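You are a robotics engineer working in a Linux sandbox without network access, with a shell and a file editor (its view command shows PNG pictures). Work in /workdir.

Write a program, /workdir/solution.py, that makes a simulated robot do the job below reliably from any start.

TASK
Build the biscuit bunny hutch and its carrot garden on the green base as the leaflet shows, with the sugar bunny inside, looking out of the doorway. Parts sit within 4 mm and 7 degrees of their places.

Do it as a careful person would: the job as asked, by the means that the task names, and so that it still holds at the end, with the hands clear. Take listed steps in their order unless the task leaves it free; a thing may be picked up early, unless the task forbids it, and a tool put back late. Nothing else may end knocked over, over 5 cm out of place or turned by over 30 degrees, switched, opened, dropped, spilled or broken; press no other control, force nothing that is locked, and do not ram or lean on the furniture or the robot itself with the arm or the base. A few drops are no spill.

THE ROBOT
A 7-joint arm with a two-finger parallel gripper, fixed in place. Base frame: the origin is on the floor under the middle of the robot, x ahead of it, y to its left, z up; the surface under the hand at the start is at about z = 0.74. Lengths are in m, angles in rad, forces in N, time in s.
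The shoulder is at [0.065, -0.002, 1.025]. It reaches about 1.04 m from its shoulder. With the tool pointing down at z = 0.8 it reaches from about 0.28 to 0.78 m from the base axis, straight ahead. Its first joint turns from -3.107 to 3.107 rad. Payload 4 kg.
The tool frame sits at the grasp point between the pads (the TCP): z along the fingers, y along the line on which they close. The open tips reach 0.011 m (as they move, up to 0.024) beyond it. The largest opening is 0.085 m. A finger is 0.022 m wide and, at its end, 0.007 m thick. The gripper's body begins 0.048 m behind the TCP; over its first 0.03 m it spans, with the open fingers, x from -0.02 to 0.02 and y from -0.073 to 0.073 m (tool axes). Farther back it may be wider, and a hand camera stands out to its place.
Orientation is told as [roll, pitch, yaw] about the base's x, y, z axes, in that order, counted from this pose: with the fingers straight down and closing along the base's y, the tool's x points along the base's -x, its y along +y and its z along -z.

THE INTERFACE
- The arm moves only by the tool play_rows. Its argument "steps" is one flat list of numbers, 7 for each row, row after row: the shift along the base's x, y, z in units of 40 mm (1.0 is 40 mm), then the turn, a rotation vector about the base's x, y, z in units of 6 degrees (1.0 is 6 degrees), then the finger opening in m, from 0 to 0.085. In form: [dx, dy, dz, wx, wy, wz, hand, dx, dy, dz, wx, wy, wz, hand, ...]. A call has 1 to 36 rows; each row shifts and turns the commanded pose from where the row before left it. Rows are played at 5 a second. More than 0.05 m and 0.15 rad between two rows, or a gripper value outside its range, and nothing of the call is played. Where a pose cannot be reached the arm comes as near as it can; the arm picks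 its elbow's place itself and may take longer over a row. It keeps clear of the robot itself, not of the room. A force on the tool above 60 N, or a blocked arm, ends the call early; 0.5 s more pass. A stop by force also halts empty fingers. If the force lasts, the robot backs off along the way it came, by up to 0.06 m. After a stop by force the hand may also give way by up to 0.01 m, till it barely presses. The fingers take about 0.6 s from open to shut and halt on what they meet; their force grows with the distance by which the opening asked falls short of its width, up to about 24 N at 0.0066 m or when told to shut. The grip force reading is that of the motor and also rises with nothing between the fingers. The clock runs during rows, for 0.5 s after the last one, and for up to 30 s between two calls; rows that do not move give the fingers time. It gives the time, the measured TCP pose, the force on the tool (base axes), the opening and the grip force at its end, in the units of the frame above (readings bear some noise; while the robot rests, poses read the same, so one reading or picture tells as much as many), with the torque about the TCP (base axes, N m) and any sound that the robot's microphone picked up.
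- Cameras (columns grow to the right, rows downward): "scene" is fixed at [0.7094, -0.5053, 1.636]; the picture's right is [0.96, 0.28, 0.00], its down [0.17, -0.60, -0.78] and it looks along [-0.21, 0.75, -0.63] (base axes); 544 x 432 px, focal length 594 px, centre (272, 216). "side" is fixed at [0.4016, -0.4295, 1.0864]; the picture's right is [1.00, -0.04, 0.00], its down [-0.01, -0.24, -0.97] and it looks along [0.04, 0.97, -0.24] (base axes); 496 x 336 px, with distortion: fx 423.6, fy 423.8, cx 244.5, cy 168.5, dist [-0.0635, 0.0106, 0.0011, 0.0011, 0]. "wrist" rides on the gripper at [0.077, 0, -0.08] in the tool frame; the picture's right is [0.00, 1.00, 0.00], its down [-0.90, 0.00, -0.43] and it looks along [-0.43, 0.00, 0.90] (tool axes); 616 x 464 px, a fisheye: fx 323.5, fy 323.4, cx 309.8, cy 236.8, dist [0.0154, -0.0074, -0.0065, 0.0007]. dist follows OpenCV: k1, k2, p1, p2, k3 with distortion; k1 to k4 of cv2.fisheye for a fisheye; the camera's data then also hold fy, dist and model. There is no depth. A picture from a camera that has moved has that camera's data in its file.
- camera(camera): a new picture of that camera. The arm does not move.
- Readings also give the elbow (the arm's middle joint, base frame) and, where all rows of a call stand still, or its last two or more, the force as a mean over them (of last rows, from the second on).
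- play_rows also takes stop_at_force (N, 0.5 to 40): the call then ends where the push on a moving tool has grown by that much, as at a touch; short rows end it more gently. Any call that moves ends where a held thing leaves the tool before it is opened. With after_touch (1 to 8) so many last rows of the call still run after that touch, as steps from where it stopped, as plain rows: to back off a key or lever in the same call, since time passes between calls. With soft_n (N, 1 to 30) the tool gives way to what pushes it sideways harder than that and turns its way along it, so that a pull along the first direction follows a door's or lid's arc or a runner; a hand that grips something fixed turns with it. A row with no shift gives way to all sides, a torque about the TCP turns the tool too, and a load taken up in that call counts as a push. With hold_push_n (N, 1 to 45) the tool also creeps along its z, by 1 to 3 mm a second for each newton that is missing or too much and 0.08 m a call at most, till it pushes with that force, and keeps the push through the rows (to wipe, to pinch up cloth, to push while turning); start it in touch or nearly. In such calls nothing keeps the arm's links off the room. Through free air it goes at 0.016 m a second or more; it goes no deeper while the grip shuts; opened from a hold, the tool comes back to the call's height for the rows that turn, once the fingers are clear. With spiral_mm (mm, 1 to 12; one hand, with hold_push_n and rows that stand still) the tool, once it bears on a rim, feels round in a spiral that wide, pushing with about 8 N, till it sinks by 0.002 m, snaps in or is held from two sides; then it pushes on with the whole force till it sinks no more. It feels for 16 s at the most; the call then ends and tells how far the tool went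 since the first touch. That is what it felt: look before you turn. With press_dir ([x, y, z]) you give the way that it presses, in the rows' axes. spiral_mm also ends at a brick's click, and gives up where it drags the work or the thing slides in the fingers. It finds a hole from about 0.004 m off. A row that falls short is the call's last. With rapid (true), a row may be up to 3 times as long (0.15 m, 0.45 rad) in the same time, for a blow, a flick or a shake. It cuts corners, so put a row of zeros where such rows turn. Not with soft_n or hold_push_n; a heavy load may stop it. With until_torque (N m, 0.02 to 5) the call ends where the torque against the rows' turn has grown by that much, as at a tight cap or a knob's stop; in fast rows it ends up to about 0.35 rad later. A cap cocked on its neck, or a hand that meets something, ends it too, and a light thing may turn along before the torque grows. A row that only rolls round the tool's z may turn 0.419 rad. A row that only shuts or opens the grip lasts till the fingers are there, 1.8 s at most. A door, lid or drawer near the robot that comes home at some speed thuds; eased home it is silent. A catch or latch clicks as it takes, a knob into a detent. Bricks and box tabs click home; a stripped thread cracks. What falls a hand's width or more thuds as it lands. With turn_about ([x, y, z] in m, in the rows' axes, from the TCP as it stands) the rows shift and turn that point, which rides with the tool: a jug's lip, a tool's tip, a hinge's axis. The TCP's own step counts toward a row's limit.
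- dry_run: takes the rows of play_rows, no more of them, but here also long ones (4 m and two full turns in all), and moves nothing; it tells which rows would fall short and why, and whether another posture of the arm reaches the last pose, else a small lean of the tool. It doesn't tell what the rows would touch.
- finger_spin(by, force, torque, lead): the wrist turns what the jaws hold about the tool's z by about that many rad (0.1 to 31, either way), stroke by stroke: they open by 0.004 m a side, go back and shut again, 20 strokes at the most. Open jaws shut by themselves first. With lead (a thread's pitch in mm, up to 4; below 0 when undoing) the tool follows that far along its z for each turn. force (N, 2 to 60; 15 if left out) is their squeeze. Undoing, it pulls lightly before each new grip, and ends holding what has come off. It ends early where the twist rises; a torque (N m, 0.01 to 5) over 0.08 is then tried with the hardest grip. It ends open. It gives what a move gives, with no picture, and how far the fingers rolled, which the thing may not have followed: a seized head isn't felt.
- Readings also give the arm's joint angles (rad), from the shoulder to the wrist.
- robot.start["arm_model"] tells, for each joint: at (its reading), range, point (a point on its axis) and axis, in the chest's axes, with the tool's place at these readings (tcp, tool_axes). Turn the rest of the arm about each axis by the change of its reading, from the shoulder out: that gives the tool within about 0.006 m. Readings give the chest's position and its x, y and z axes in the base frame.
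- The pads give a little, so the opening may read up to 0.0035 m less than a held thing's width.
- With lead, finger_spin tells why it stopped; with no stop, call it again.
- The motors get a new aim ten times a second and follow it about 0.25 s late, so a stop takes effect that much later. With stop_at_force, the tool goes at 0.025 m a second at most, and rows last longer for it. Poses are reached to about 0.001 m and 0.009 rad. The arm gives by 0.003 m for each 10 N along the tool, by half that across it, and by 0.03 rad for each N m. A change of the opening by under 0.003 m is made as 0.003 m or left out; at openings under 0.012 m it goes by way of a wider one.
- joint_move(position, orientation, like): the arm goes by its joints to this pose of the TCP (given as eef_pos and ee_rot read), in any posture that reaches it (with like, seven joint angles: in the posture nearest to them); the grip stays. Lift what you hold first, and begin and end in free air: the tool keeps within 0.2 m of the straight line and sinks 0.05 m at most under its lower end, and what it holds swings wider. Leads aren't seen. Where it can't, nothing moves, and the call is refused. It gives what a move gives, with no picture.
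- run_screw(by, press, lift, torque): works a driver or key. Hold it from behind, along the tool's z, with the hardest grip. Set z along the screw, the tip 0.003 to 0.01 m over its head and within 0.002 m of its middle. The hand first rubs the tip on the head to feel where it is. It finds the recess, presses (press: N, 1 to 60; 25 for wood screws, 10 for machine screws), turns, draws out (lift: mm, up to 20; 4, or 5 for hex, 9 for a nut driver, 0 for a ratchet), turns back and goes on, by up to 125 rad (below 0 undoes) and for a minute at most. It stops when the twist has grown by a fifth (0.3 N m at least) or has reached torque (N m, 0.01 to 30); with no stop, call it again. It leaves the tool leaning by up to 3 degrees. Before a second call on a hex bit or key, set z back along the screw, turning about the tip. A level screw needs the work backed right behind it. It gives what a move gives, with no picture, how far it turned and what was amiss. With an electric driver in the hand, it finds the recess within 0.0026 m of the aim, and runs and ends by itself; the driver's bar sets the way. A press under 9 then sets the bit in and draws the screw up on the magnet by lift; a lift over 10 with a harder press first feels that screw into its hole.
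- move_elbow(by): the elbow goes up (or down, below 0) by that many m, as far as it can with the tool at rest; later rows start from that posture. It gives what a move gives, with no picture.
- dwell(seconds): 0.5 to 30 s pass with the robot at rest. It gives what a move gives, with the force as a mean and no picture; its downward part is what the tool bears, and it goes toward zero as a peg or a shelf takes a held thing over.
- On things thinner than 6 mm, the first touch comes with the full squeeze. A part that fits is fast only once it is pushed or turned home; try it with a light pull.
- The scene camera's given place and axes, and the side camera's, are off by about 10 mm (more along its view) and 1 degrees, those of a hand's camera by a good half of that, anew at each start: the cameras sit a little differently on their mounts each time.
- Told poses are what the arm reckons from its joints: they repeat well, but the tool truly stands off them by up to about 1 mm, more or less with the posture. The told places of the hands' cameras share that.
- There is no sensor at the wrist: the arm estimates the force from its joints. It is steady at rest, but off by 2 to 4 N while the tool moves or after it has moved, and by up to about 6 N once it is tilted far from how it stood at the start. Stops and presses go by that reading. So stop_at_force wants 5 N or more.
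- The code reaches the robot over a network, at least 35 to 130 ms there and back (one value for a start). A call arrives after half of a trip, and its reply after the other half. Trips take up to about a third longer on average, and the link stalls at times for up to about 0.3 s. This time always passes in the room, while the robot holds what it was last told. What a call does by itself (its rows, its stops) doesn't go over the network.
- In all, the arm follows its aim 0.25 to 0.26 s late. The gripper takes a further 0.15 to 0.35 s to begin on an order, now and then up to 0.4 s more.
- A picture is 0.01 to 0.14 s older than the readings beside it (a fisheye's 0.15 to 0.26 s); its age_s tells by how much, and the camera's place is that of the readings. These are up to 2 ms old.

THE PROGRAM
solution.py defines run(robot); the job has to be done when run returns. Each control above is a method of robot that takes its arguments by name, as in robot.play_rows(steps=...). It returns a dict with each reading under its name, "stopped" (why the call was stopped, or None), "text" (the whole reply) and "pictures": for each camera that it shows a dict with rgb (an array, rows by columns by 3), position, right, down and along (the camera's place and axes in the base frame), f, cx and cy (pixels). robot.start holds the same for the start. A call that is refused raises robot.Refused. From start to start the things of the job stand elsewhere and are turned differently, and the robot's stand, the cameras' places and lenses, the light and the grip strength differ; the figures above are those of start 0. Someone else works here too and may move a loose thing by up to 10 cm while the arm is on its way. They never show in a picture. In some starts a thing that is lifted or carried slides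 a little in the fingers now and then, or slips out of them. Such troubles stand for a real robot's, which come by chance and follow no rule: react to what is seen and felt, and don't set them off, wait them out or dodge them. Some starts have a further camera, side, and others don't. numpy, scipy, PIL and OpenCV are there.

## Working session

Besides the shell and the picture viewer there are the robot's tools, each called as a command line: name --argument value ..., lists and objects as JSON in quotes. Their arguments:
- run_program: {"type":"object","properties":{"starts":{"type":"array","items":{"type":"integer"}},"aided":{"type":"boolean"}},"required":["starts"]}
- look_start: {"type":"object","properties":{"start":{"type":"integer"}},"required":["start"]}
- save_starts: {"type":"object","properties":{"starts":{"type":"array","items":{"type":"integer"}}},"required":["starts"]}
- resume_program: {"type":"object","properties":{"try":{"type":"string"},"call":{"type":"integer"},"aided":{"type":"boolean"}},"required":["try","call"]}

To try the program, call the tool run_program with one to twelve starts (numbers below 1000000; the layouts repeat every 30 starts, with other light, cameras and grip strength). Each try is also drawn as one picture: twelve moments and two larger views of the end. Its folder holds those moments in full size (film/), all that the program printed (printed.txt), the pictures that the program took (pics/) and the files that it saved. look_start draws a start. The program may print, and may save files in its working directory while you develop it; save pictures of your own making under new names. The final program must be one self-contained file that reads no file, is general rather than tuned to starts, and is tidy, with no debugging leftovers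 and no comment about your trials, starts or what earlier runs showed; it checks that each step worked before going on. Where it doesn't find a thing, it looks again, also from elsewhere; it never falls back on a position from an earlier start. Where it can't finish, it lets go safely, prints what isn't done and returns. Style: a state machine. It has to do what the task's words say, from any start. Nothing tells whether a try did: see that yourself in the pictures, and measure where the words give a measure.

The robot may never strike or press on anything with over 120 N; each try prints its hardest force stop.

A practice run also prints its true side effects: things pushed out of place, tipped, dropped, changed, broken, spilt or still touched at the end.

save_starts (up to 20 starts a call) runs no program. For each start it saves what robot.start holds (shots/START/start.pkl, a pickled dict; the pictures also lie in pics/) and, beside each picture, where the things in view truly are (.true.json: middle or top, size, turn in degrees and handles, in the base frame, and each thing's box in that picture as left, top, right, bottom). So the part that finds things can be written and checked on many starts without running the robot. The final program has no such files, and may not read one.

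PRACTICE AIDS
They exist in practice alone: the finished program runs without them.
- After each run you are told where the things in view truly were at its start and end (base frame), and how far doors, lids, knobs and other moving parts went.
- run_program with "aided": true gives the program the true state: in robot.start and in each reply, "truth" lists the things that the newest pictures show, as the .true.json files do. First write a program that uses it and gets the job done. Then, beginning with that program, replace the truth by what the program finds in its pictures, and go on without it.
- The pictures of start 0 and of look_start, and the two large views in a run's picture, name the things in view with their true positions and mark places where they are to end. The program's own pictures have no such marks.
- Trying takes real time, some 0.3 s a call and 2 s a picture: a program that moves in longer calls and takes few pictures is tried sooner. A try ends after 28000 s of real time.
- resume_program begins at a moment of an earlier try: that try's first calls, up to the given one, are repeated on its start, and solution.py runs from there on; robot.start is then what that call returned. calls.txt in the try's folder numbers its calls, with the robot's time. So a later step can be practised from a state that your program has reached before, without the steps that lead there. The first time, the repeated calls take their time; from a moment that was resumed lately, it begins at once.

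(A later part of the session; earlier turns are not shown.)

```bash
cd /workdir && ls && wc -l src/* && cat build.sh && ls runs | tail -15
```

```text
__pycache__
build.sh
dev
pics
runs
shots
solution.py
src
start0
tools_truth.py
view
   256 src/a_geometry.py
   113 src/b_models.py
   306 src/c_vision.py
    51 src/d_search.py
   291 src/e_parts.py
   164 src/f_arm.py
   276 src/g_kit.py
   244 src/h_planner.py
   405 src/i_job.py
  2106 total
#!/bin/sh
cd /workdir
if [ "$1" = final ]; then cat src/[a-y]_*.py | grep -v '#DEV$' > solution.py; else cat src/[a-y]_*.py dev/wrap.py | sed -e "s/^_LIMIT = 99/_LIMIT = ${1:-99}/" -e "s/^_DROP = {}/_DROP = dict(${2:-})/" > solution.py; fi
python -c "import ast;ast.parse(open('/workdir/solution.py').read())" && wc -l solution.py
019_start21
019_start7
019_start9
020_start213
020_start214
020_start215
020_start216
020_start218
020_start220
020_start221
020_start222
020_start223
020_start224
020_start225
020_start227
```

```bash
cd /workdir && cat src/a*.py src/b*.py
```

```text
"""Builds the biscuit bunny hutch and its carrot garden.

The parts are known by their shapes. The wrist camera finds them by fitting those shapes to the
edges in its pictures: on the table, in the fingers and in their places. A small planner picks
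grasps and ways that keep the hand clear of everything else, and a state machine takes the
leaflet's steps in order, checking each one before it goes on.
"""
import itertools
from functools import cached_property, lru_cache

import cv2
import numpy as np
from scipy import ndimage
from scipy.spatial import ConvexHull
from scipy.spatial.transform import Rotation

MM = 0.001
DEG = np.pi / 180
MM_DEG = np.array([MM, MM, MM, DEG, DEG, DEG])
UP = np.array([0.0, 0.0, 1.0])


# ---------------------------------------------------------------------------------------------
# Poses: 4 x 4 matrices
# ---------------------------------------------------------------------------------------------

def unit(v):
    v = np.asarray(v, float)
    return v / np.maximum(np.linalg.norm(v, axis=-1, keepdims=True), 1e-12)


def length(v):
    return float(np.linalg.norm(v))


def wrap(angle):
    return (angle + np.pi) % (2 * np.pi) - np.pi


def pose(rotation=np.eye(3), position=(0.0, 0.0, 0.0)):
    T = np.eye(4)
    T[:3, :3], T[:3, 3] = rotation, position
    return T


def shift(x=0.0, y=0.0, z=0.0):
    return pose(position=(x, y, z))


def turn(x=0.0, y=0.0, z=0.0):
    """The pose that turns by this rotation vector."""
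    return pose(cv2.Rodrigues(np.array([x, y, z], float))[0])


def inverse(T):
    return pose(T[:3, :3].T, -T[:3, :3].T @ T[:3, 3])


def carry(T, points):
    return np.asarray(points, float) @ T[:3, :3].T + T[:3, 3]


def rotation_vector(R):
    return Rotation.from_matrix(R[:3, :3]).as_rotvec()


def nudged(T, step):
    """T shifted by step[:3] and turned about its own origin by step[3:], both in its own axes."""
    return T @ shift(*step[:3]) @ turn(*step[3:])


def offset(A, B):
    """The step for which nudged(A, step) is B."""
    D = inverse(A) @ B
    return np.r_[D[:3, 3], rotation_vector(D)]


def turned_about(T, point, vector):
    """T turned by a rotation vector about a point, both in the outer frame."""
    return shift(*point) @ turn(*vector) @ shift(*-np.asarray(point)) @ T


def upright_on(axis):
    """A rotation whose z is the given axis."""
    side = np.cross(UP, axis)
    return turn(*unit(side if length(side) > 1e-9 else (1, 0, 0)) * np.arctan2(length(side), axis[2]))


def heading(T):
    return float(np.arctan2(T[1, 0], T[0, 0]))


def tilt(T):
    return float(np.arccos(np.clip(T[2, 2], -1, 1)))


# ---------------------------------------------------------------------------------------------
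# Shapes: unions of convex solids, with sampled edges
# ---------------------------------------------------------------------------------------------

class Solid:
    """The convex hull of some points, given in mm, and its colour."""

    def __init__(self, points, colour):
        self.hull = ConvexHull(np.asarray(points, float) * MM)
        self.points = self.hull.points[self.hull.vertices]
        self.colour = colour
        planes = self.hull.equations
        planes = planes[np.unique(planes.round(5), axis=0, return_index=True)[1]]
        self.normals, self.levels = planes[:, :3], planes[:, 3]
        self.middle = (self.points.min(0) + self.points.max(0)) / 2
        self.radius = np.linalg.norm(self.points - self.middle, axis=1).max()

    def distance(self, points):
        """Signed distance to the surface; short of the true one off edges and corners."""
        return (points @ self.normals.T + self.levels).max(-1)

    def entry(self, eye, rays):
        """How far each unit ray runs from the eye till it enters the solid; inf if it misses."""
        found = np.full(len(rays), np.inf)
        to = self.middle - eye
        near = np.flatnonzero(to @ to - (rays @ to) ** 2 < self.radius ** 2)
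        if len(near):
            slope = rays[near] @ self.normals.T
            t = -(self.normals @ eye + self.levels) / np.where(np.abs(slope) < 1e-9, 1e-9, slope)
            enter = np.where(slope <= -1e-9, t, -np.inf).max(1)
            leave = np.where(slope > -1e-9, t, np.inf).min(1)
            found[near] = np.where((enter < leave) & (enter > 0), enter, np.inf)
        return found

    def edge_samples(self, spacing):
        """Rows of point, piece of edge, and the normals of the two faces that meet there."""
        hull, rows = self.hull, []
        for face, neighbours in enumerate(hull.neighbors):
            for k, other in enumerate(neighbours):
                normals = hull.equations[[face, other], :3]
                if other > face and normals[0] @ normals[1] < 0.99999:
                    a, b = hull.points[np.delete(hull.simplices[face], k)]
                    n = max(1, round(length(b - a) / spacing))
                    rows += [[a + (b - a) * (i + 0.5) / n, (b - a) / n, *normals] for i in range(n)]
        return np.array(rows)


class Marks:
    """Closed outlines on a level face, between a colour outside them and another within."""

    def __init__(self, outlines, level, outside, within, spacing):
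        rows = []
        for outline in outlines:
            corners = np.c_[np.asarray(outline, float), np.full(len(outline), level)] * MM
            for a, b in zip(corners, np.roll(corners, -1, 0)):
                n = max(1, round(length(b - a) / spacing))
                rows += [[a + (b - a) * (i + 0.5) / n, (b - a) / n] for i in range(n)]
        self.points, self.pieces = np.array(rows).transpose(1, 0, 2)
        self.outside, self.within = outside, within


class Shape:
    """A rigid thing made of convex solids; a flat one is ground that other things rest on."""

    def __init__(self, solids, marks=None, spacing=2 * MM, creases=True, flat=False):
        self.solids, self.marks, self.creases, self.spacing, self.flat = solids, marks, creases, spacing, flat
        self.corners = np.vstack([s.points for s in solids])
        self.low, self.high = self.corners.min(0), self.corners.max(0)
        self.middle = (self.low + self.high) / 2
        self.radius = np.linalg.norm(self.corners - self.middle, axis=1).max()
        self.colours = np.array([s.colour for s in solids], "U8")
        self.planes = np.vstack([np.c_[s.normals, s.levels] for s in solids])
        self.first_planes = np.cumsum([0] + [len(s.levels) for s in solids[:-1]])

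    @cached_property
    def edges(self):
        """Samples of the edges that lie on the outside, and the solid that each belongs to."""
        rows, owners = [], []
        for i, solid in enumerate(self.solids):
            samples = solid.edge_samples(self.spacing)
            for other in self.solids:
                if other is not solid:
                    samples = samples[other.distance(samples[:, 0]) > 0.05 * MM]
            rows.append(samples)
            owners.append(np.full(len(samples), i))
        return (*np.vstack(rows).transpose(1, 0, 2), np.concatenate(owners))

    @cached_property
    def frame(self):
        """Points along all edges: two shapes touch only if those of one enter the other."""
        return np.vstack([self.corners] + [s.edge_samples(self.spacing)[:, 0] for s in self.solids])

    def entry(self, eye, rays):
        """For each ray, how far it runs to the shape and which solid it meets."""
        runs = np.array([s.entry(eye, rays) for s in self.solids])
        return runs.min(0), runs.argmin(0)

    def distance(self, points):
        beyond = self.planes[:, :3] @ points.T + self.planes[:, 3:]
        return np.maximum.reduceat(beyond, self.first_planes).min(0)

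    def gap_to(self, points, most):
        """The distance of the nearest of the points, if it is under a limit."""
        points = points[((points > self.low - most) & (points < self.high + most)).all(1)]
        return min(most, self.distance(points).min()) if len(points) else most


def clearance(bodies, obstacles, most=0.03):
    """The least gap between two groups of things, each thing a shape with its pose."""
    for a, A in bodies:
        middle = carry(A, a.middle)
        for b, B in obstacles:
            local = (middle - B[:3, 3]) @ B[:3, :3]
            if length(local - np.clip(local, b.low, b.high)) - a.radius < most:
                relative = inverse(B) @ A
                most = b.gap_to(carry(relative, a.frame), most)
                most = a.gap_to(carry(inverse(relative), b.frame), most)
                if most < 0:
                    return most
    return most


def rectangle(x, y, width, depth):
    return [(x + i * width / 2, y + j * depth / 2) for i, j in ((-1, -1), (1, -1), (1, 1), (-1, 1))]


def circle(x, y, radius, sides=20):
    angles = (np.arange(sides) + 0.5) * 2 * np.pi / sides
    return np.c_[x + radius * np.cos(angles), y + radius * np.sin(angles)]


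def rounded(width, depth, radius):
    return [(x + np.sign(x) * (width / 2 - radius), y + np.sign(y) * (depth / 2 - radius))
            for x, y in circle(0, 0, radius, 12)]


def box(xs, ys, zs):
    return list(itertools.product(xs, ys, zs))


def slab(outline, bottom, top):
    return [(x, y, z) for x, y in outline for z in (bottom, top)]


def panel(outline, thickness):
    return [(x, y, z) for x, z in outline for y in (-thickness / 2, thickness / 2)]


def lathe(profile, sides=20):
    return [(x, y, z) for radius, z in profile for x, y in circle(0, 0, radius, sides)]


def egg(middle, radii, rings=7, sides=14):
    angles = (np.arange(rings) + 0.5) * np.pi / rings
    return np.array(lathe(zip(np.sin(angles), np.cos(angles)), sides)) * 1.02 * radii + middle


def mirrored(outline):
    """An outline and its mirror image."""
    return [outline, [(-x, z) for x, z in outline]]


# ---------------------------------------------------------------------------------------------
# The kit, what stands around it, and the hand (outlines in mm)
# ---------------------------------------------------------------------------------------------

TABLE = 0.74
SLOPE = 32 * DEG

# name: (log red/green, log blue/green), their spreads, the least brightness
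COLOURS = {
    "green": ((-0.53, -0.69), (0.25, 0.3), 0.1),
    "biscuit": ((0.39, -0.62), (0.12, 0.24), 0.1),
    "orange": ((0.7, -1.15), (0.2, 0.45), 0.08),
    "yellow": ((0.09, -0.75), (0.1, 0.33), 0.15),
    "pink": ((0.37, 0.14), (0.2, 0.17), 0.15),
    "rose": ((0.48, 0.08), (0.3, 0.17), 0.15),
    "wafer": ((0.2, -0.45), (0.11, 0.2), 0.4),
    "cocoa": ((0.4, -0.5), (0.25, 0.35), 0.03),
    "lime": ((-0.3, -0.72), (0.2, 0.3), 0.06),
    "leaf": ((-0.45, -0.85), (0.45, 0.5), 0.04),
    "white": ((0.04, -0.06), (0.12, 0.18), 0.38),
    "wood": ((0.23, -0.35), (0.09, 0.15), 0.1),
}

SLOTS = ([rectangle(-60, y, 90.3, 8.4) for y in (-37, 37)] + [rectangle(x, 0, 8.4, 59.8) for x in (-99, -21)]
         + [rectangle(62, y, 74.4, 8.4) for y in (-50, 50)] + [rectangle(112, 0, 8.4, 74.4)]
         + [circle(x, y, 7, 14) for x in (40, 80) for y in (-19, 19)])
BASE = Shape([Solid(slab(rounded(256, 132, 5), 0, 16), "green")],
             Marks(SLOTS, 16, "green", "hollow", 3 * MM), spacing=4 * MM, creases=False, flat=True)


def gable_shape(doorway):
    """A gable: the slopes end in hooks that hold the roof."""
    def eave(along, above):
        return along * np.cos(SLOPE) + above * np.sin(SLOPE), 95 - along * np.sin(SLOPE) + above * np.cos(SLOPE)

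    right, left = mirrored([eave(56, 0), eave(56, -8)])
    outlines = [[(0, 95), *right, *left], *mirrored([eave(56, 6), eave(62, 6), (44, 45.5), eave(56, -14)])]
    if doorway:
        outlines += mirrored([(18.5, 0), (44, 0), (44, 62), (18.5, 62)])
        outlines += mirrored([(18.5, 40.5), (15.7, 50.3), (18.5, 62)])
        outlines += mirrored([(15.7, 50.3), (8.7, 56.8), (18.5, 62)])
        outlines += mirrored([(8.7, 56.8), (0, 59), (0, 62), (18.5, 62)])
    else:
        outlines.append(rectangle(0, 31, 88, 62))
    return Shape([Solid(panel(outline, 6), "biscuit") for outline in outlines])


def fence_shape():
    pickets = [[(x - 5.95, 31), (x - 5.95, 32.5), (x, 37.3), (x + 5.95, 32.5), (x + 5.95, 31)]
               for x in (np.arange(6) - 2.5) * 11.9]
    return Shape([Solid(panel(outline, 6.4), "yellow") for outline in [rectangle(0, 16.25, 71.4, 32.5), *pickets]])


def roll_shape():
    cuts = np.r_[-45, np.repeat(np.arange(-36, 37, 12), 2) + np.tile([-1.5, 1.5], 7), 45]
    return Shape([Solid(slab(circle(0, 0, 6.5 + i % 2 / 10, 12), *cuts[i:i + 2]), ("wafer", "cocoa")[i % 2])
                  for i in range(15)], spacing=3 * MM)


def bunny_shape():
    """The bunny looks along its -y."""
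    solids = [Solid(lathe([(12, 0), (13, 5.8), (13.3, 11.5), (11.6, 16.2), (9.6, 20.1), (6.3, 24)]), "white"),
              Solid(egg((0, -2.5, 29.6), (9.2, 9.2, 8.3)), "white"),
              Solid(egg((0, 12, 9.3), (3.2, 3.2, 3.2), 4, 8), "white"),
              Solid(egg((0, -11.9, 29), (1.5, 0.5, 1.2), 3, 6), "rose")]
    for x in (-4.3, 4.3):
        eye = carry(turn(-0.3, 0, x / 9), egg((0, 0, 0), (1.3, 0.3, 1.3), 3, 8)) + (x, -10.6, 32.1)
        solids += [Solid(egg((x, -0.3, 43), (3.6, 1.6, 8.4), 6, 8), "white"),
                   Solid(egg((x, -2.1, 43), (1.8, 0.3, 6), 5, 6), "rose"), Solid(eye, "dark")]
    return Shape(solids, creases=False)


WINDOW_GABLE, DOORWAY_GABLE = gable_shape(False), gable_shape(True)
WALL = Shape([Solid(panel(rectangle(0, 29.6, 57.5, 59.2), 6.2), "biscuit")])
FENCE, ROLL, BUNNY = fence_shape(), roll_shape(), bunny_shape()
ROOF = Shape([Solid(slab(rectangle(0, 0, 53.2, 97.2), 0, 5.8), "biscuit"),
              Solid(slab(rectangle(0, 0, 49.8, 93.8), 5.9, 7.3), "pink"),
              Solid(lathe([(7.4, 7.4), (7.4, 19.2), (5.9, 21.9), (2.5, 23.3)], 16), "lime")], spacing=2.5 * MM, creases=False)
CARROT = Shape([Solid(lathe([(4, 0), (6.1, 12), (7.4, 27), (6.9, 32.7), (3.7, 34.8)], 16), "orange"),
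                Solid(lathe([(2, 33.8), (5.4, 46), (3.9, 47)], 8), "leaf")], creases=False)

LEAFLET = Shape([Solid([(x, y, z) for x in (-210, 210) for y, z in ((0, 0), (141, 265), (141, 0))], "white")],
                spacing=8 * MM, creases=False)
BOTTLE = Shape([Solid(lathe([(17, 0), (17, 62)], 12), "dark"), Solid(lathe([(17, 62), (17, 72), (4, 102)], 12), "white")],
               spacing=5 * MM, creases=False)

WIDE_OPEN = 0.085
WRIST = Shape([Solid(points, "dark") for points in (
    slab(circle(0, 0, 42, 10), -137, -90), box((-57, -30), (-19, 19), (-123, -79)),
    box((30, 98), (-26, 26), (-119, -82)), box((0, 81), (-46, 46), (-166, -136)),
    slab(circle(0, 0, 48, 10), -360, -137))], spacing=8 * MM)


def tip_reach(gap):
    """How far the finger tips stand beyond the TCP at this opening."""
    return np.sqrt(57.5 ** 2 - (gap / MM / 2 - 5.5) ** 2) * MM - 33.3 * MM


@lru_cache(maxsize=None)
def _fingers(half):
    tip = tip_reach(2 * half * MM) / MM
    pieces = [box((-11, 11), (half, half + 7), (tip - 38, tip)),
              box((-7.5, 7.5), (half + 7, half + 13.5), (tip - 38, tip - 6)),
              box((-15, 15), (half, half + 32), (tip - 52, tip - 36)) + box((-19, 19), (6, 66 + half / 5), (-85, -60))]
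    return Shape([Solid(np.multiply(piece, (1, side, 1)), "dark") for piece in pieces for side in (-1, 1)]
                 + [Solid(box((-20, 20), (-42, 42), (-100, -48)), "dark")], spacing=4 * MM)


def fingers(gap):
    """The gripper at this opening, in the tool's frame."""
    return _fingers(round(gap / MM * 2) / 4)
```

```bash
cd /workdir && cat src/c*.py src/d*.py
```

```text
# ---------------------------------------------------------------------------------------------
# Pictures and the fitting of shapes to their edges
# ---------------------------------------------------------------------------------------------

class View:
    """One picture with its camera, and the things that stand right before it: the hand and its load."""

    def __init__(self, picture, white=None, hand=()):
        axes = np.array([picture["right"], picture["down"], picture["along"]], float).T
        u, _, vt = np.linalg.svd(axes)
        self.told = pose(u @ vt, picture["position"])
        self.T = self.told
        self.focal = np.array([picture["f"], picture.get("fy", picture["f"])], float)
        self.centre = np.array([picture["cx"], picture["cy"]], float)
        self.fisheye = picture.get("model") == "fisheye"
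        self.dist = np.array(picture.get("dist", np.zeros(5)), float)
        self.hand = list(hand)
        self.image = cv2.GaussianBlur(np.asarray(picture["rgb"], np.float32), (0, 0), 0.6)
        self.size, self.white = np.array(self.image.shape[1::-1]), np.ones(3)
        self.balance(white_of(self.image) if white is None else white)

    def balance(self, white):
        """Takes out the colour cast that shows in white things, and evens the brightness."""
        image, self.white = self.image * (self.white / white).astype(np.float32), white
        self.image = image / np.float32(np.percentile(image[::4, ::4].mean(2), 92))

    @property
    def eye(self):
        return self.T[:3, 3]

    def project(self, points):
        X = (points - self.eye) @ self.T[:3, :3]
        k = self.dist
        if self.fisheye:
            r = np.maximum(np.hypot(X[..., 0], X[..., 1]), 1e-12)
            t = np.minimum(np.arctan2(r, X[..., 2]), 1.5)
            t2 = t * t
            scale = t * (1 + t2 * (k[0] + t2 * (k[1] + t2 * (k[2] + t2 * k[3])))) / r
        else:
            z = np.maximum(X[..., 2], 1e-3)
            r2 = np.minimum((X[..., 0] ** 2 + X[..., 1] ** 2) / z ** 2, 1.0)
            scale = (1 + r2 * (k[0] + r2 * (k[1] + r2 * k[4]))) / z
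        return X[..., :2] * scale[..., None] * self.focal + self.centre

    def rays(self, pixels):
        q = (np.asarray(pixels, float) - self.centre) / self.focal
        bent = np.maximum(np.linalg.norm(q, axis=-1), 1e-9)
        k, t = self.dist, bent
        for _ in range(5):
            t2 = t * t
            rest = k[2] + t2 * k[3] if self.fisheye else k[4]
            t = bent / (1 + t2 * (k[0] + t2 * (k[1] + t2 * rest)))
        angle = t if self.fisheye else np.arctan(t)
        local = np.concatenate([q * (np.sin(angle) / bent)[..., None], np.cos(angle)[..., None]], -1)
        return local @ self.T[:3, :3].T

    def holds(self, pixels, border=3):
        inside = ((pixels > border) & (pixels < self.size - 1 - border)).all(-1)
        if self.fisheye:
            inside &= np.linalg.norm((pixels - self.centre) / self.focal, axis=-1) < 1.02
        return inside

    def sample(self, pixels, image=None):
        """The picture's values at an array of pixels of any shape."""
        image = self.image if image is None else image
        flat = np.asarray(pixels, np.float32).reshape(-1, 2)
        padded = np.zeros((len(flat) // 1024 * 1024 + 1024, 2), np.float32)
        padded[:len(flat)] = flat
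        values = cv2.remap(image, padded.reshape(-1, 1024, 2), None, cv2.INTER_LINEAR)
        return values.reshape(len(padded), -1)[:len(flat)].reshape(pixels.shape[:-1] + image.shape[2:])

    @cached_property
    def unblocked(self):
        """An image that is 1 where the picture shows the room, and not the fingers or the lens's rim."""
        columns, rows = self.size // 4
        pixels = np.stack(np.meshgrid(np.arange(columns), np.arange(rows)), -1).reshape(-1, 2) * 4 + 1.5
        free = self.holds(pixels) & ~hidden(self.eye, self.eye + self.rays(pixels), self.hand)
        free = cv2.erode(free.reshape(rows, columns).astype(np.float32), np.ones((3, 3)))
        return cv2.resize(free, tuple(self.size), interpolation=cv2.INTER_NEAREST)

    def apart_from(self, things):
        """The same, with 0 also where these things show."""
        free = self.unblocked.copy()
        for shape, T in things:
            for solid in shape.solids:
                pixels = self.project(carry(T, solid.points))
                if self.holds(pixels).any():
                    cv2.fillConvexPoly(free, cv2.convexHull(pixels.round().astype(np.int32)), 0)
        return cv2.erode(free, np.ones((3, 3))) if things else free


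def white_of(image):
    """The colour of white things in a picture, scaled to a mean of one."""
    pixels = image[::3, ::3].reshape(-1, 3)
    top = pixels.max(1)
    pale = pixels[(top - pixels.min(1) < 0.4 * top) & (top < 250)]
    bright = pale[pale.sum(1) >= np.percentile(pale.sum(1), 85)]
    white = np.median(bright, 0)
    return white / white.mean()


def hue_of(rgb):
    """Two measures of colour that hardly depend on brightness: red and blue against green."""
    logs = np.log(np.maximum(rgb, 0) + 0.04)
    return logs[..., 0] - logs[..., 1], logs[..., 2] - logs[..., 1]


def likeness(rgb, colour):
    """0 to 1: how well pixels agree with a named colour."""
    brightness = rgb.mean(-1)
    if colour == "dark":
        return np.clip((0.6 - brightness) / 0.25, 0, 1)
    (red, blue), (red_spread, blue_spread), dimmest = COLOURS[colour]
    a, b = hue_of(rgb)
    off = ((a - red) / red_spread) ** 2 + ((b - blue) / blue_spread) ** 2
    return np.clip(2 * brightness / dimmest - 1, 0, 1) / (1 + off ** 2)


def hidden(eye, points, things, slack=1 * MM):
    """Which of the points lie behind one of the things, each a shape with its pose."""
    reach = np.linalg.norm(points - eye, axis=1)
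    rays = (points - eye) / reach[:, None]
    covered = np.zeros(len(points), bool)
    for shape, T in things:
        to = carry(T, shape.middle) - eye
        near = ~covered & (to @ to - (rays @ to) ** 2 < shape.radius ** 2)
        if near.any():
            runs = shape.entry(carry(inverse(T), eye), rays[near] @ T[:3, :3])[0]
            covered[near] = runs < reach[near] - slack
    return covered


class Outline:
    """The edges of a shape that a view should show: points, outward normals and colours."""

    def __init__(self, shape, T, view, others=()):
        eye = carry(inverse(T), view.eye)
        points, pieces, first, second, owners = shape.edges
        rays = unit(points - eye)
        a, b = (first * rays).sum(1), (second * rays).sum(1)
        rim = a * b < 0
        keep = rim | (shape.creases & (a < -0.05) & (b < -0.05) & ((first * second).sum(1) < 0.75))
        normals = np.where(rim[:, None], first * np.abs(b)[:, None] + second * np.abs(a)[:, None],
                           np.cross(pieces, rays))
        points, pieces, owners, rim, normals = (x[keep] for x in (points, pieces, owners, rim, unit(normals)))
        inner = shape.colours[owners]
        outer = np.where(rim, "any", inner)
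        if len(shape.solids) > 1:
            depth = np.linalg.norm(points - eye, axis=1)
            aside = normals * depth[:, None] / view.focal[0] * 0.8
            runs, met = shape.entry(eye, unit(np.vstack([points - aside, points + aside]) - eye))
            (runs_in, runs_out), (met_in, met_out) = runs.reshape(2, -1), met.reshape(2, -1)
            inner = shape.colours[met_in]
            outer = np.where(np.isfinite(runs_out), shape.colours[met_out], "any")
            own_in, own_out = (met_in == owners) & np.isfinite(runs_in), (met_out == owners) & np.isfinite(runs_out)
            keep = (own_in | (own_out & (np.abs(runs_in - depth) < 2 * MM))) & (own_out | (runs_out > depth - 2 * MM))
            keep &= (inner != outer) | (own_in & np.where(rim, runs_out > depth + 4 * MM, own_out))
            points, pieces, normals, inner, outer = (x[keep] for x in (points, pieces, normals, inner, outer))
        marks = shape.marks
        if marks is not None and eye[2] > marks.points[0, 2]:
            keep = ~hidden(eye, marks.points, [(shape, pose())])
            points = np.vstack([points, marks.points[keep]])
            pieces = np.vstack([pieces, marks.pieces[keep]])
            normals = np.vstack([normals, unit(np.cross(marks.pieces, marks.points - eye))[keep]])
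            inner = np.r_[inner, np.full(keep.sum(), marks.outside)]
            outer = np.r_[outer, np.full(keep.sum(), marks.within)]
        span = np.linalg.norm(np.cross(pieces, unit(points - eye)), axis=1)
        points, normals = carry(T, points), normals @ T[:3, :3].T
        pixel = np.linalg.norm(points - view.eye, axis=1) / view.focal[0]
        keep = view.holds(view.project(points))
        for side in (-2, 2):
            keep[keep] = ~hidden(view.eye, (points + side * normals * pixel[:, None])[keep],
                                 [*others, *view.hand], 2.5 * MM)
        self.points, self.normals, self.pixel = points[keep], normals[keep], pixel[keep]
        self.inner, self.outer = inner[keep], outer[keep]
        self.span = (span / pixel)[keep]
        self.view = view

    def evidence(self, reach):
        """Along each normal, pixel by pixel: how much it looks like this edge, and the contrast."""
        steps = np.arange(-reach - 2, reach + 3)
        across = self.points[:, None] + self.normals[:, None] * (self.pixel[:, None] * steps)[..., None]
        rgb = self.view.sample(self.view.project(across))
        contrast = np.linalg.norm(rgb[:, 2:] - rgb[:, :-2], axis=-1)
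        before, after = rgb[:, :-4], rgb[:, 4:]
        score = contrast[:, 1:-1] / (rgb[:, 2:-2].mean(-1) + 0.15)
        score = score ** 2 / (score ** 2 + 0.09 ** 2)
        for inner, outer in set(zip(self.inner, self.outer)):
            rows = (self.inner == inner) & (self.outer == outer)
            agree = likeness(before[rows], inner)
            if outer == "hollow":
                light = before[rows].mean(-1)
                agree *= (light / np.maximum.accumulate(light + 1e-6, 1)) ** 3
                agree *= np.clip(4 * (1 - after[rows].mean(-1) / (light + 1e-6)), 0, 1)
            elif inner == "pink":
                # The icing has white lines on it; its edge is where no more of it follows.
                agree *= 1 - 0.9 * np.maximum.accumulate(likeness(after[rows], inner)[:, ::-1], 1)[:, ::-1]
            elif outer == "any":
                agree *= 1 - 0.6 * likeness(after[rows], inner)
            elif outer == inner:
                agree *= 0.7 * likeness(after[rows], inner)
            else:
                agree *= 0.3 + 0.7 * likeness(after[rows], outer)
            score[rows] *= agree
        peak = (contrast[:, 1:-1] >= contrast[:, :-2]) & (contrast[:, 1:-1] > contrast[:, 2:])
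        return score * peak, contrast

    def measure(self, reach):
        """How many pixels outward the picture has each edge point, and how surely."""
        score, contrast = self.evidence(reach)
        steps = np.arange(-reach, reach + 1)
        best = (score * np.exp(-0.5 * (steps / (0.8 * reach)) ** 2)).argmax(1)
        rows = np.arange(len(best))
        low, mid, high = (contrast[rows, best + i] for i in range(3))
        between = np.clip(0.5 * (high - low) / np.maximum(2 * mid - low - high, 1e-6), -0.5, 0.5)
        return steps[best] + between, score[rows, best]

    def slopes(self, T):
        """How each edge point moves outward, in pixels, as pose T is nudged."""
        normals = self.normals @ T[:3, :3]
        return np.c_[normals, np.cross(carry(inverse(T), self.points), normals)] / self.pixel[:, None]


def robust_step(slopes, misses, weights, stiffness, pull, scale):
    """The step that best explains the misses, against a prior; also how well it is pinned down."""
    step = np.zeros(slopes.shape[1])
    for width in scale * np.array([2.0, 1.4, 1.0, 1.0]):
        trust = weights / (1 + ((misses - slopes @ step) / width) ** 2) ** 2
        information = slopes.T @ (slopes * trust[:, None]) + stiffness
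        step = np.linalg.solve(information, slopes.T @ (trust * misses) + stiffness @ pull)
    return step, information


def weight_of(outline, sure, reach):
    return sure * np.minimum(outline.span, 6) / 6 / max(1.0, reach / 3) ** 2


def agreement(shape, T, views, others=()):
    """The share of the shape's outline that the views bear out, and that outline's length in px.

    A short outline counts for less, as it may agree by chance.
    """
    borne = total = 0.0
    for view in views:
        outline = Outline(shape, T, view, others)
        if len(outline.span):
            misses, sure = outline.measure(2)
            borne += (outline.span * sure * np.exp(-0.5 * (misses / 1.3) ** 2)).sum()
            total += outline.span.sum()
    return borne / (total + 25), total


def fit(shape, T, views, spread, others=(), reaches=(10, 6, 4, 3, 2), pivot=None):
    """The pose near T at which the shape's edges lie on those in the views.

    spread says how far it may be from T, along and about the axes of a pivot (its own if none).
    """
    prior = T
    lever = pose() if pivot is None else inverse(pivot) @ T
    lift = np.kron(np.eye(2), lever[:3, :3])
    lift[:3, 3:] = np.cross(lever[:3, 3], lever[:3, :3], axis=0)
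    stiffness = lift.T @ np.diag(1 / np.asarray(spread, float) ** 2) @ lift
    for reach in reaches:
        rows = []
        for view in views:
            outline = Outline(shape, T, view, others)
            if len(outline.span):
                misses, sure = outline.measure(reach)
                rows.append(np.c_[outline.slopes(T), misses, weight_of(outline, sure, reach)])
        if not rows:
            break
        rows = np.vstack(rows)
        step, _ = robust_step(rows[:, :6], rows[:, 6], rows[:, 7], stiffness, offset(T, prior),
                              max(1.0, reach / 2.5))
        T = nudged(T, step)
    return T


def calibrate(T, views, reaches=(16, 16, 10, 6, 4, 3, 2, 2)):
    """Finds, from views of the base, its pose and how the camera truly sits on its mount."""
    prior, mount = T, pose()
    spread = np.r_[0.05, 0.05, 1 * MM, 0.1 * DEG, 0.1 * DEG, 0.3, 8 * MM, 8 * MM, 20 * MM, [1 * DEG] * 3,
                   ([0.3 * MM] * 3 + [0.02 * DEG] * 3) * len(views)]
    wobble = [pose() for _ in views]
    for reach in reaches:
        rows = []
        for i, view in enumerate(views):
            view.T = view.told @ mount @ wobble[i]
            outline = Outline(BASE, T, view)
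            if len(outline.span):
                misses, sure = outline.measure(reach)
                slopes = np.zeros((len(misses), len(spread)))
                slopes[:, :6] = outline.slopes(T)
                slopes[:, 6:12] = slopes[:, 12 + 6 * i:18 + 6 * i] = -outline.slopes(view.T)
                rows.append(np.c_[slopes, misses, weight_of(outline, sure, reach)])
        rows = np.vstack(rows)
        pull = np.concatenate([offset(T, prior)] + [offset(W, pose()) for W in [mount, *wobble]])
        step, _ = robust_step(rows[:, :-2], rows[:, -2], rows[:, -1], np.diag(1 / spread ** 2), pull,
                              max(1.0, reach / 2.5))
        T, mount = nudged(T, step[:6]), nudged(mount, step[6:12])
        wobble = [nudged(W, step[12 + 6 * i:18 + 6 * i]) for i, W in enumerate(wobble)]
    for view, W in zip(views, wobble):
        view.T = view.told @ mount @ W
    return T, mount


# ---------------------------------------------------------------------------------------------
# Finding the flat things: the base, the racks, the tray and the leaflets
# ---------------------------------------------------------------------------------------------

class Plan:
    """A level grid in some frame, on which pictures are laid out as seen from above."""

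    def __init__(self, frame, low, high, pitch):
        self.frame, self.low, self.pitch = frame, np.array(low, float), pitch
        self.cells = np.stack(np.meshgrid(*(np.arange(a, b, pitch) for a, b in zip(low, high))), -1)

    def lay(self, view, height, ignored=()):
        """A view's colours at the cells, taken at this height, and 1 where it sees them past the things ignored."""
        pixels = view.project(carry(self.frame, np.dstack([self.cells, np.full(self.cells.shape[:2], height)])))
        return view.sample(pixels), view.sample(pixels, view.apart_from(ignored))

    def chart(self, views, height, measure):
        """The mean, over the views that see each cell, of a measure of its colour; 0 if none does."""
        total, count = 0.0, 0.0
        for view in views:
            rgb, seen = self.lay(view, height)
            total, count = total + measure(rgb) * seen, count + seen
        return (total / np.maximum(count, 0.5)).astype(np.float32)

    def best_match(self, chart, pattern, yaws):
        """Where a pattern of weighted outlines suits the chart best: the score (to 1) and the pose."""
        size = int(max(np.linalg.norm(outline, axis=1).max() for outline, _ in pattern) * MM / self.pitch) + 2
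        best = (-np.inf, None)
        for yaw in yaws:
            stencil = np.zeros((2 * size + 1, 2 * size + 1), np.float32)
            for outline, weight in pattern:
                corners = np.asarray(outline) @ turn(z=yaw)[:2, :2].T * MM / self.pitch + size
                cv2.fillPoly(stencil, [np.round(corners * 16).astype(np.int32)], weight, shift=4)
            scores = cv2.filter2D(chart, -1, stencil / np.abs(stencil).sum(), borderType=cv2.BORDER_CONSTANT)
            cell = np.unravel_index(scores.argmax(), scores.shape)
            if scores[cell] > best[0]:
                best = (scores[cell], self.frame @ shift(*self.cells[cell]) @ turn(z=yaw))
        return best


BASE_PATTERN = ([(rectangle(0, 0, 296, 172), -1), (rectangle(0, 0, 256, 132), 1)]
                + [(outline, -2) for outline in SLOTS])


def spot_base(view, middle, half, pitch):
    """The pose within a square at which one view looks most like the base, and the score."""
    plan = Plan(shift(*middle[:2], TABLE), (-half, -half), (half, half), pitch)
    chart = plan.chart([view], 16 * MM, lambda rgb: 2 * likeness(rgb, "green") - 1)
    return plan.best_match(chart, BASE_PATTERN, np.arange(0, 360, 4) * DEG)
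```

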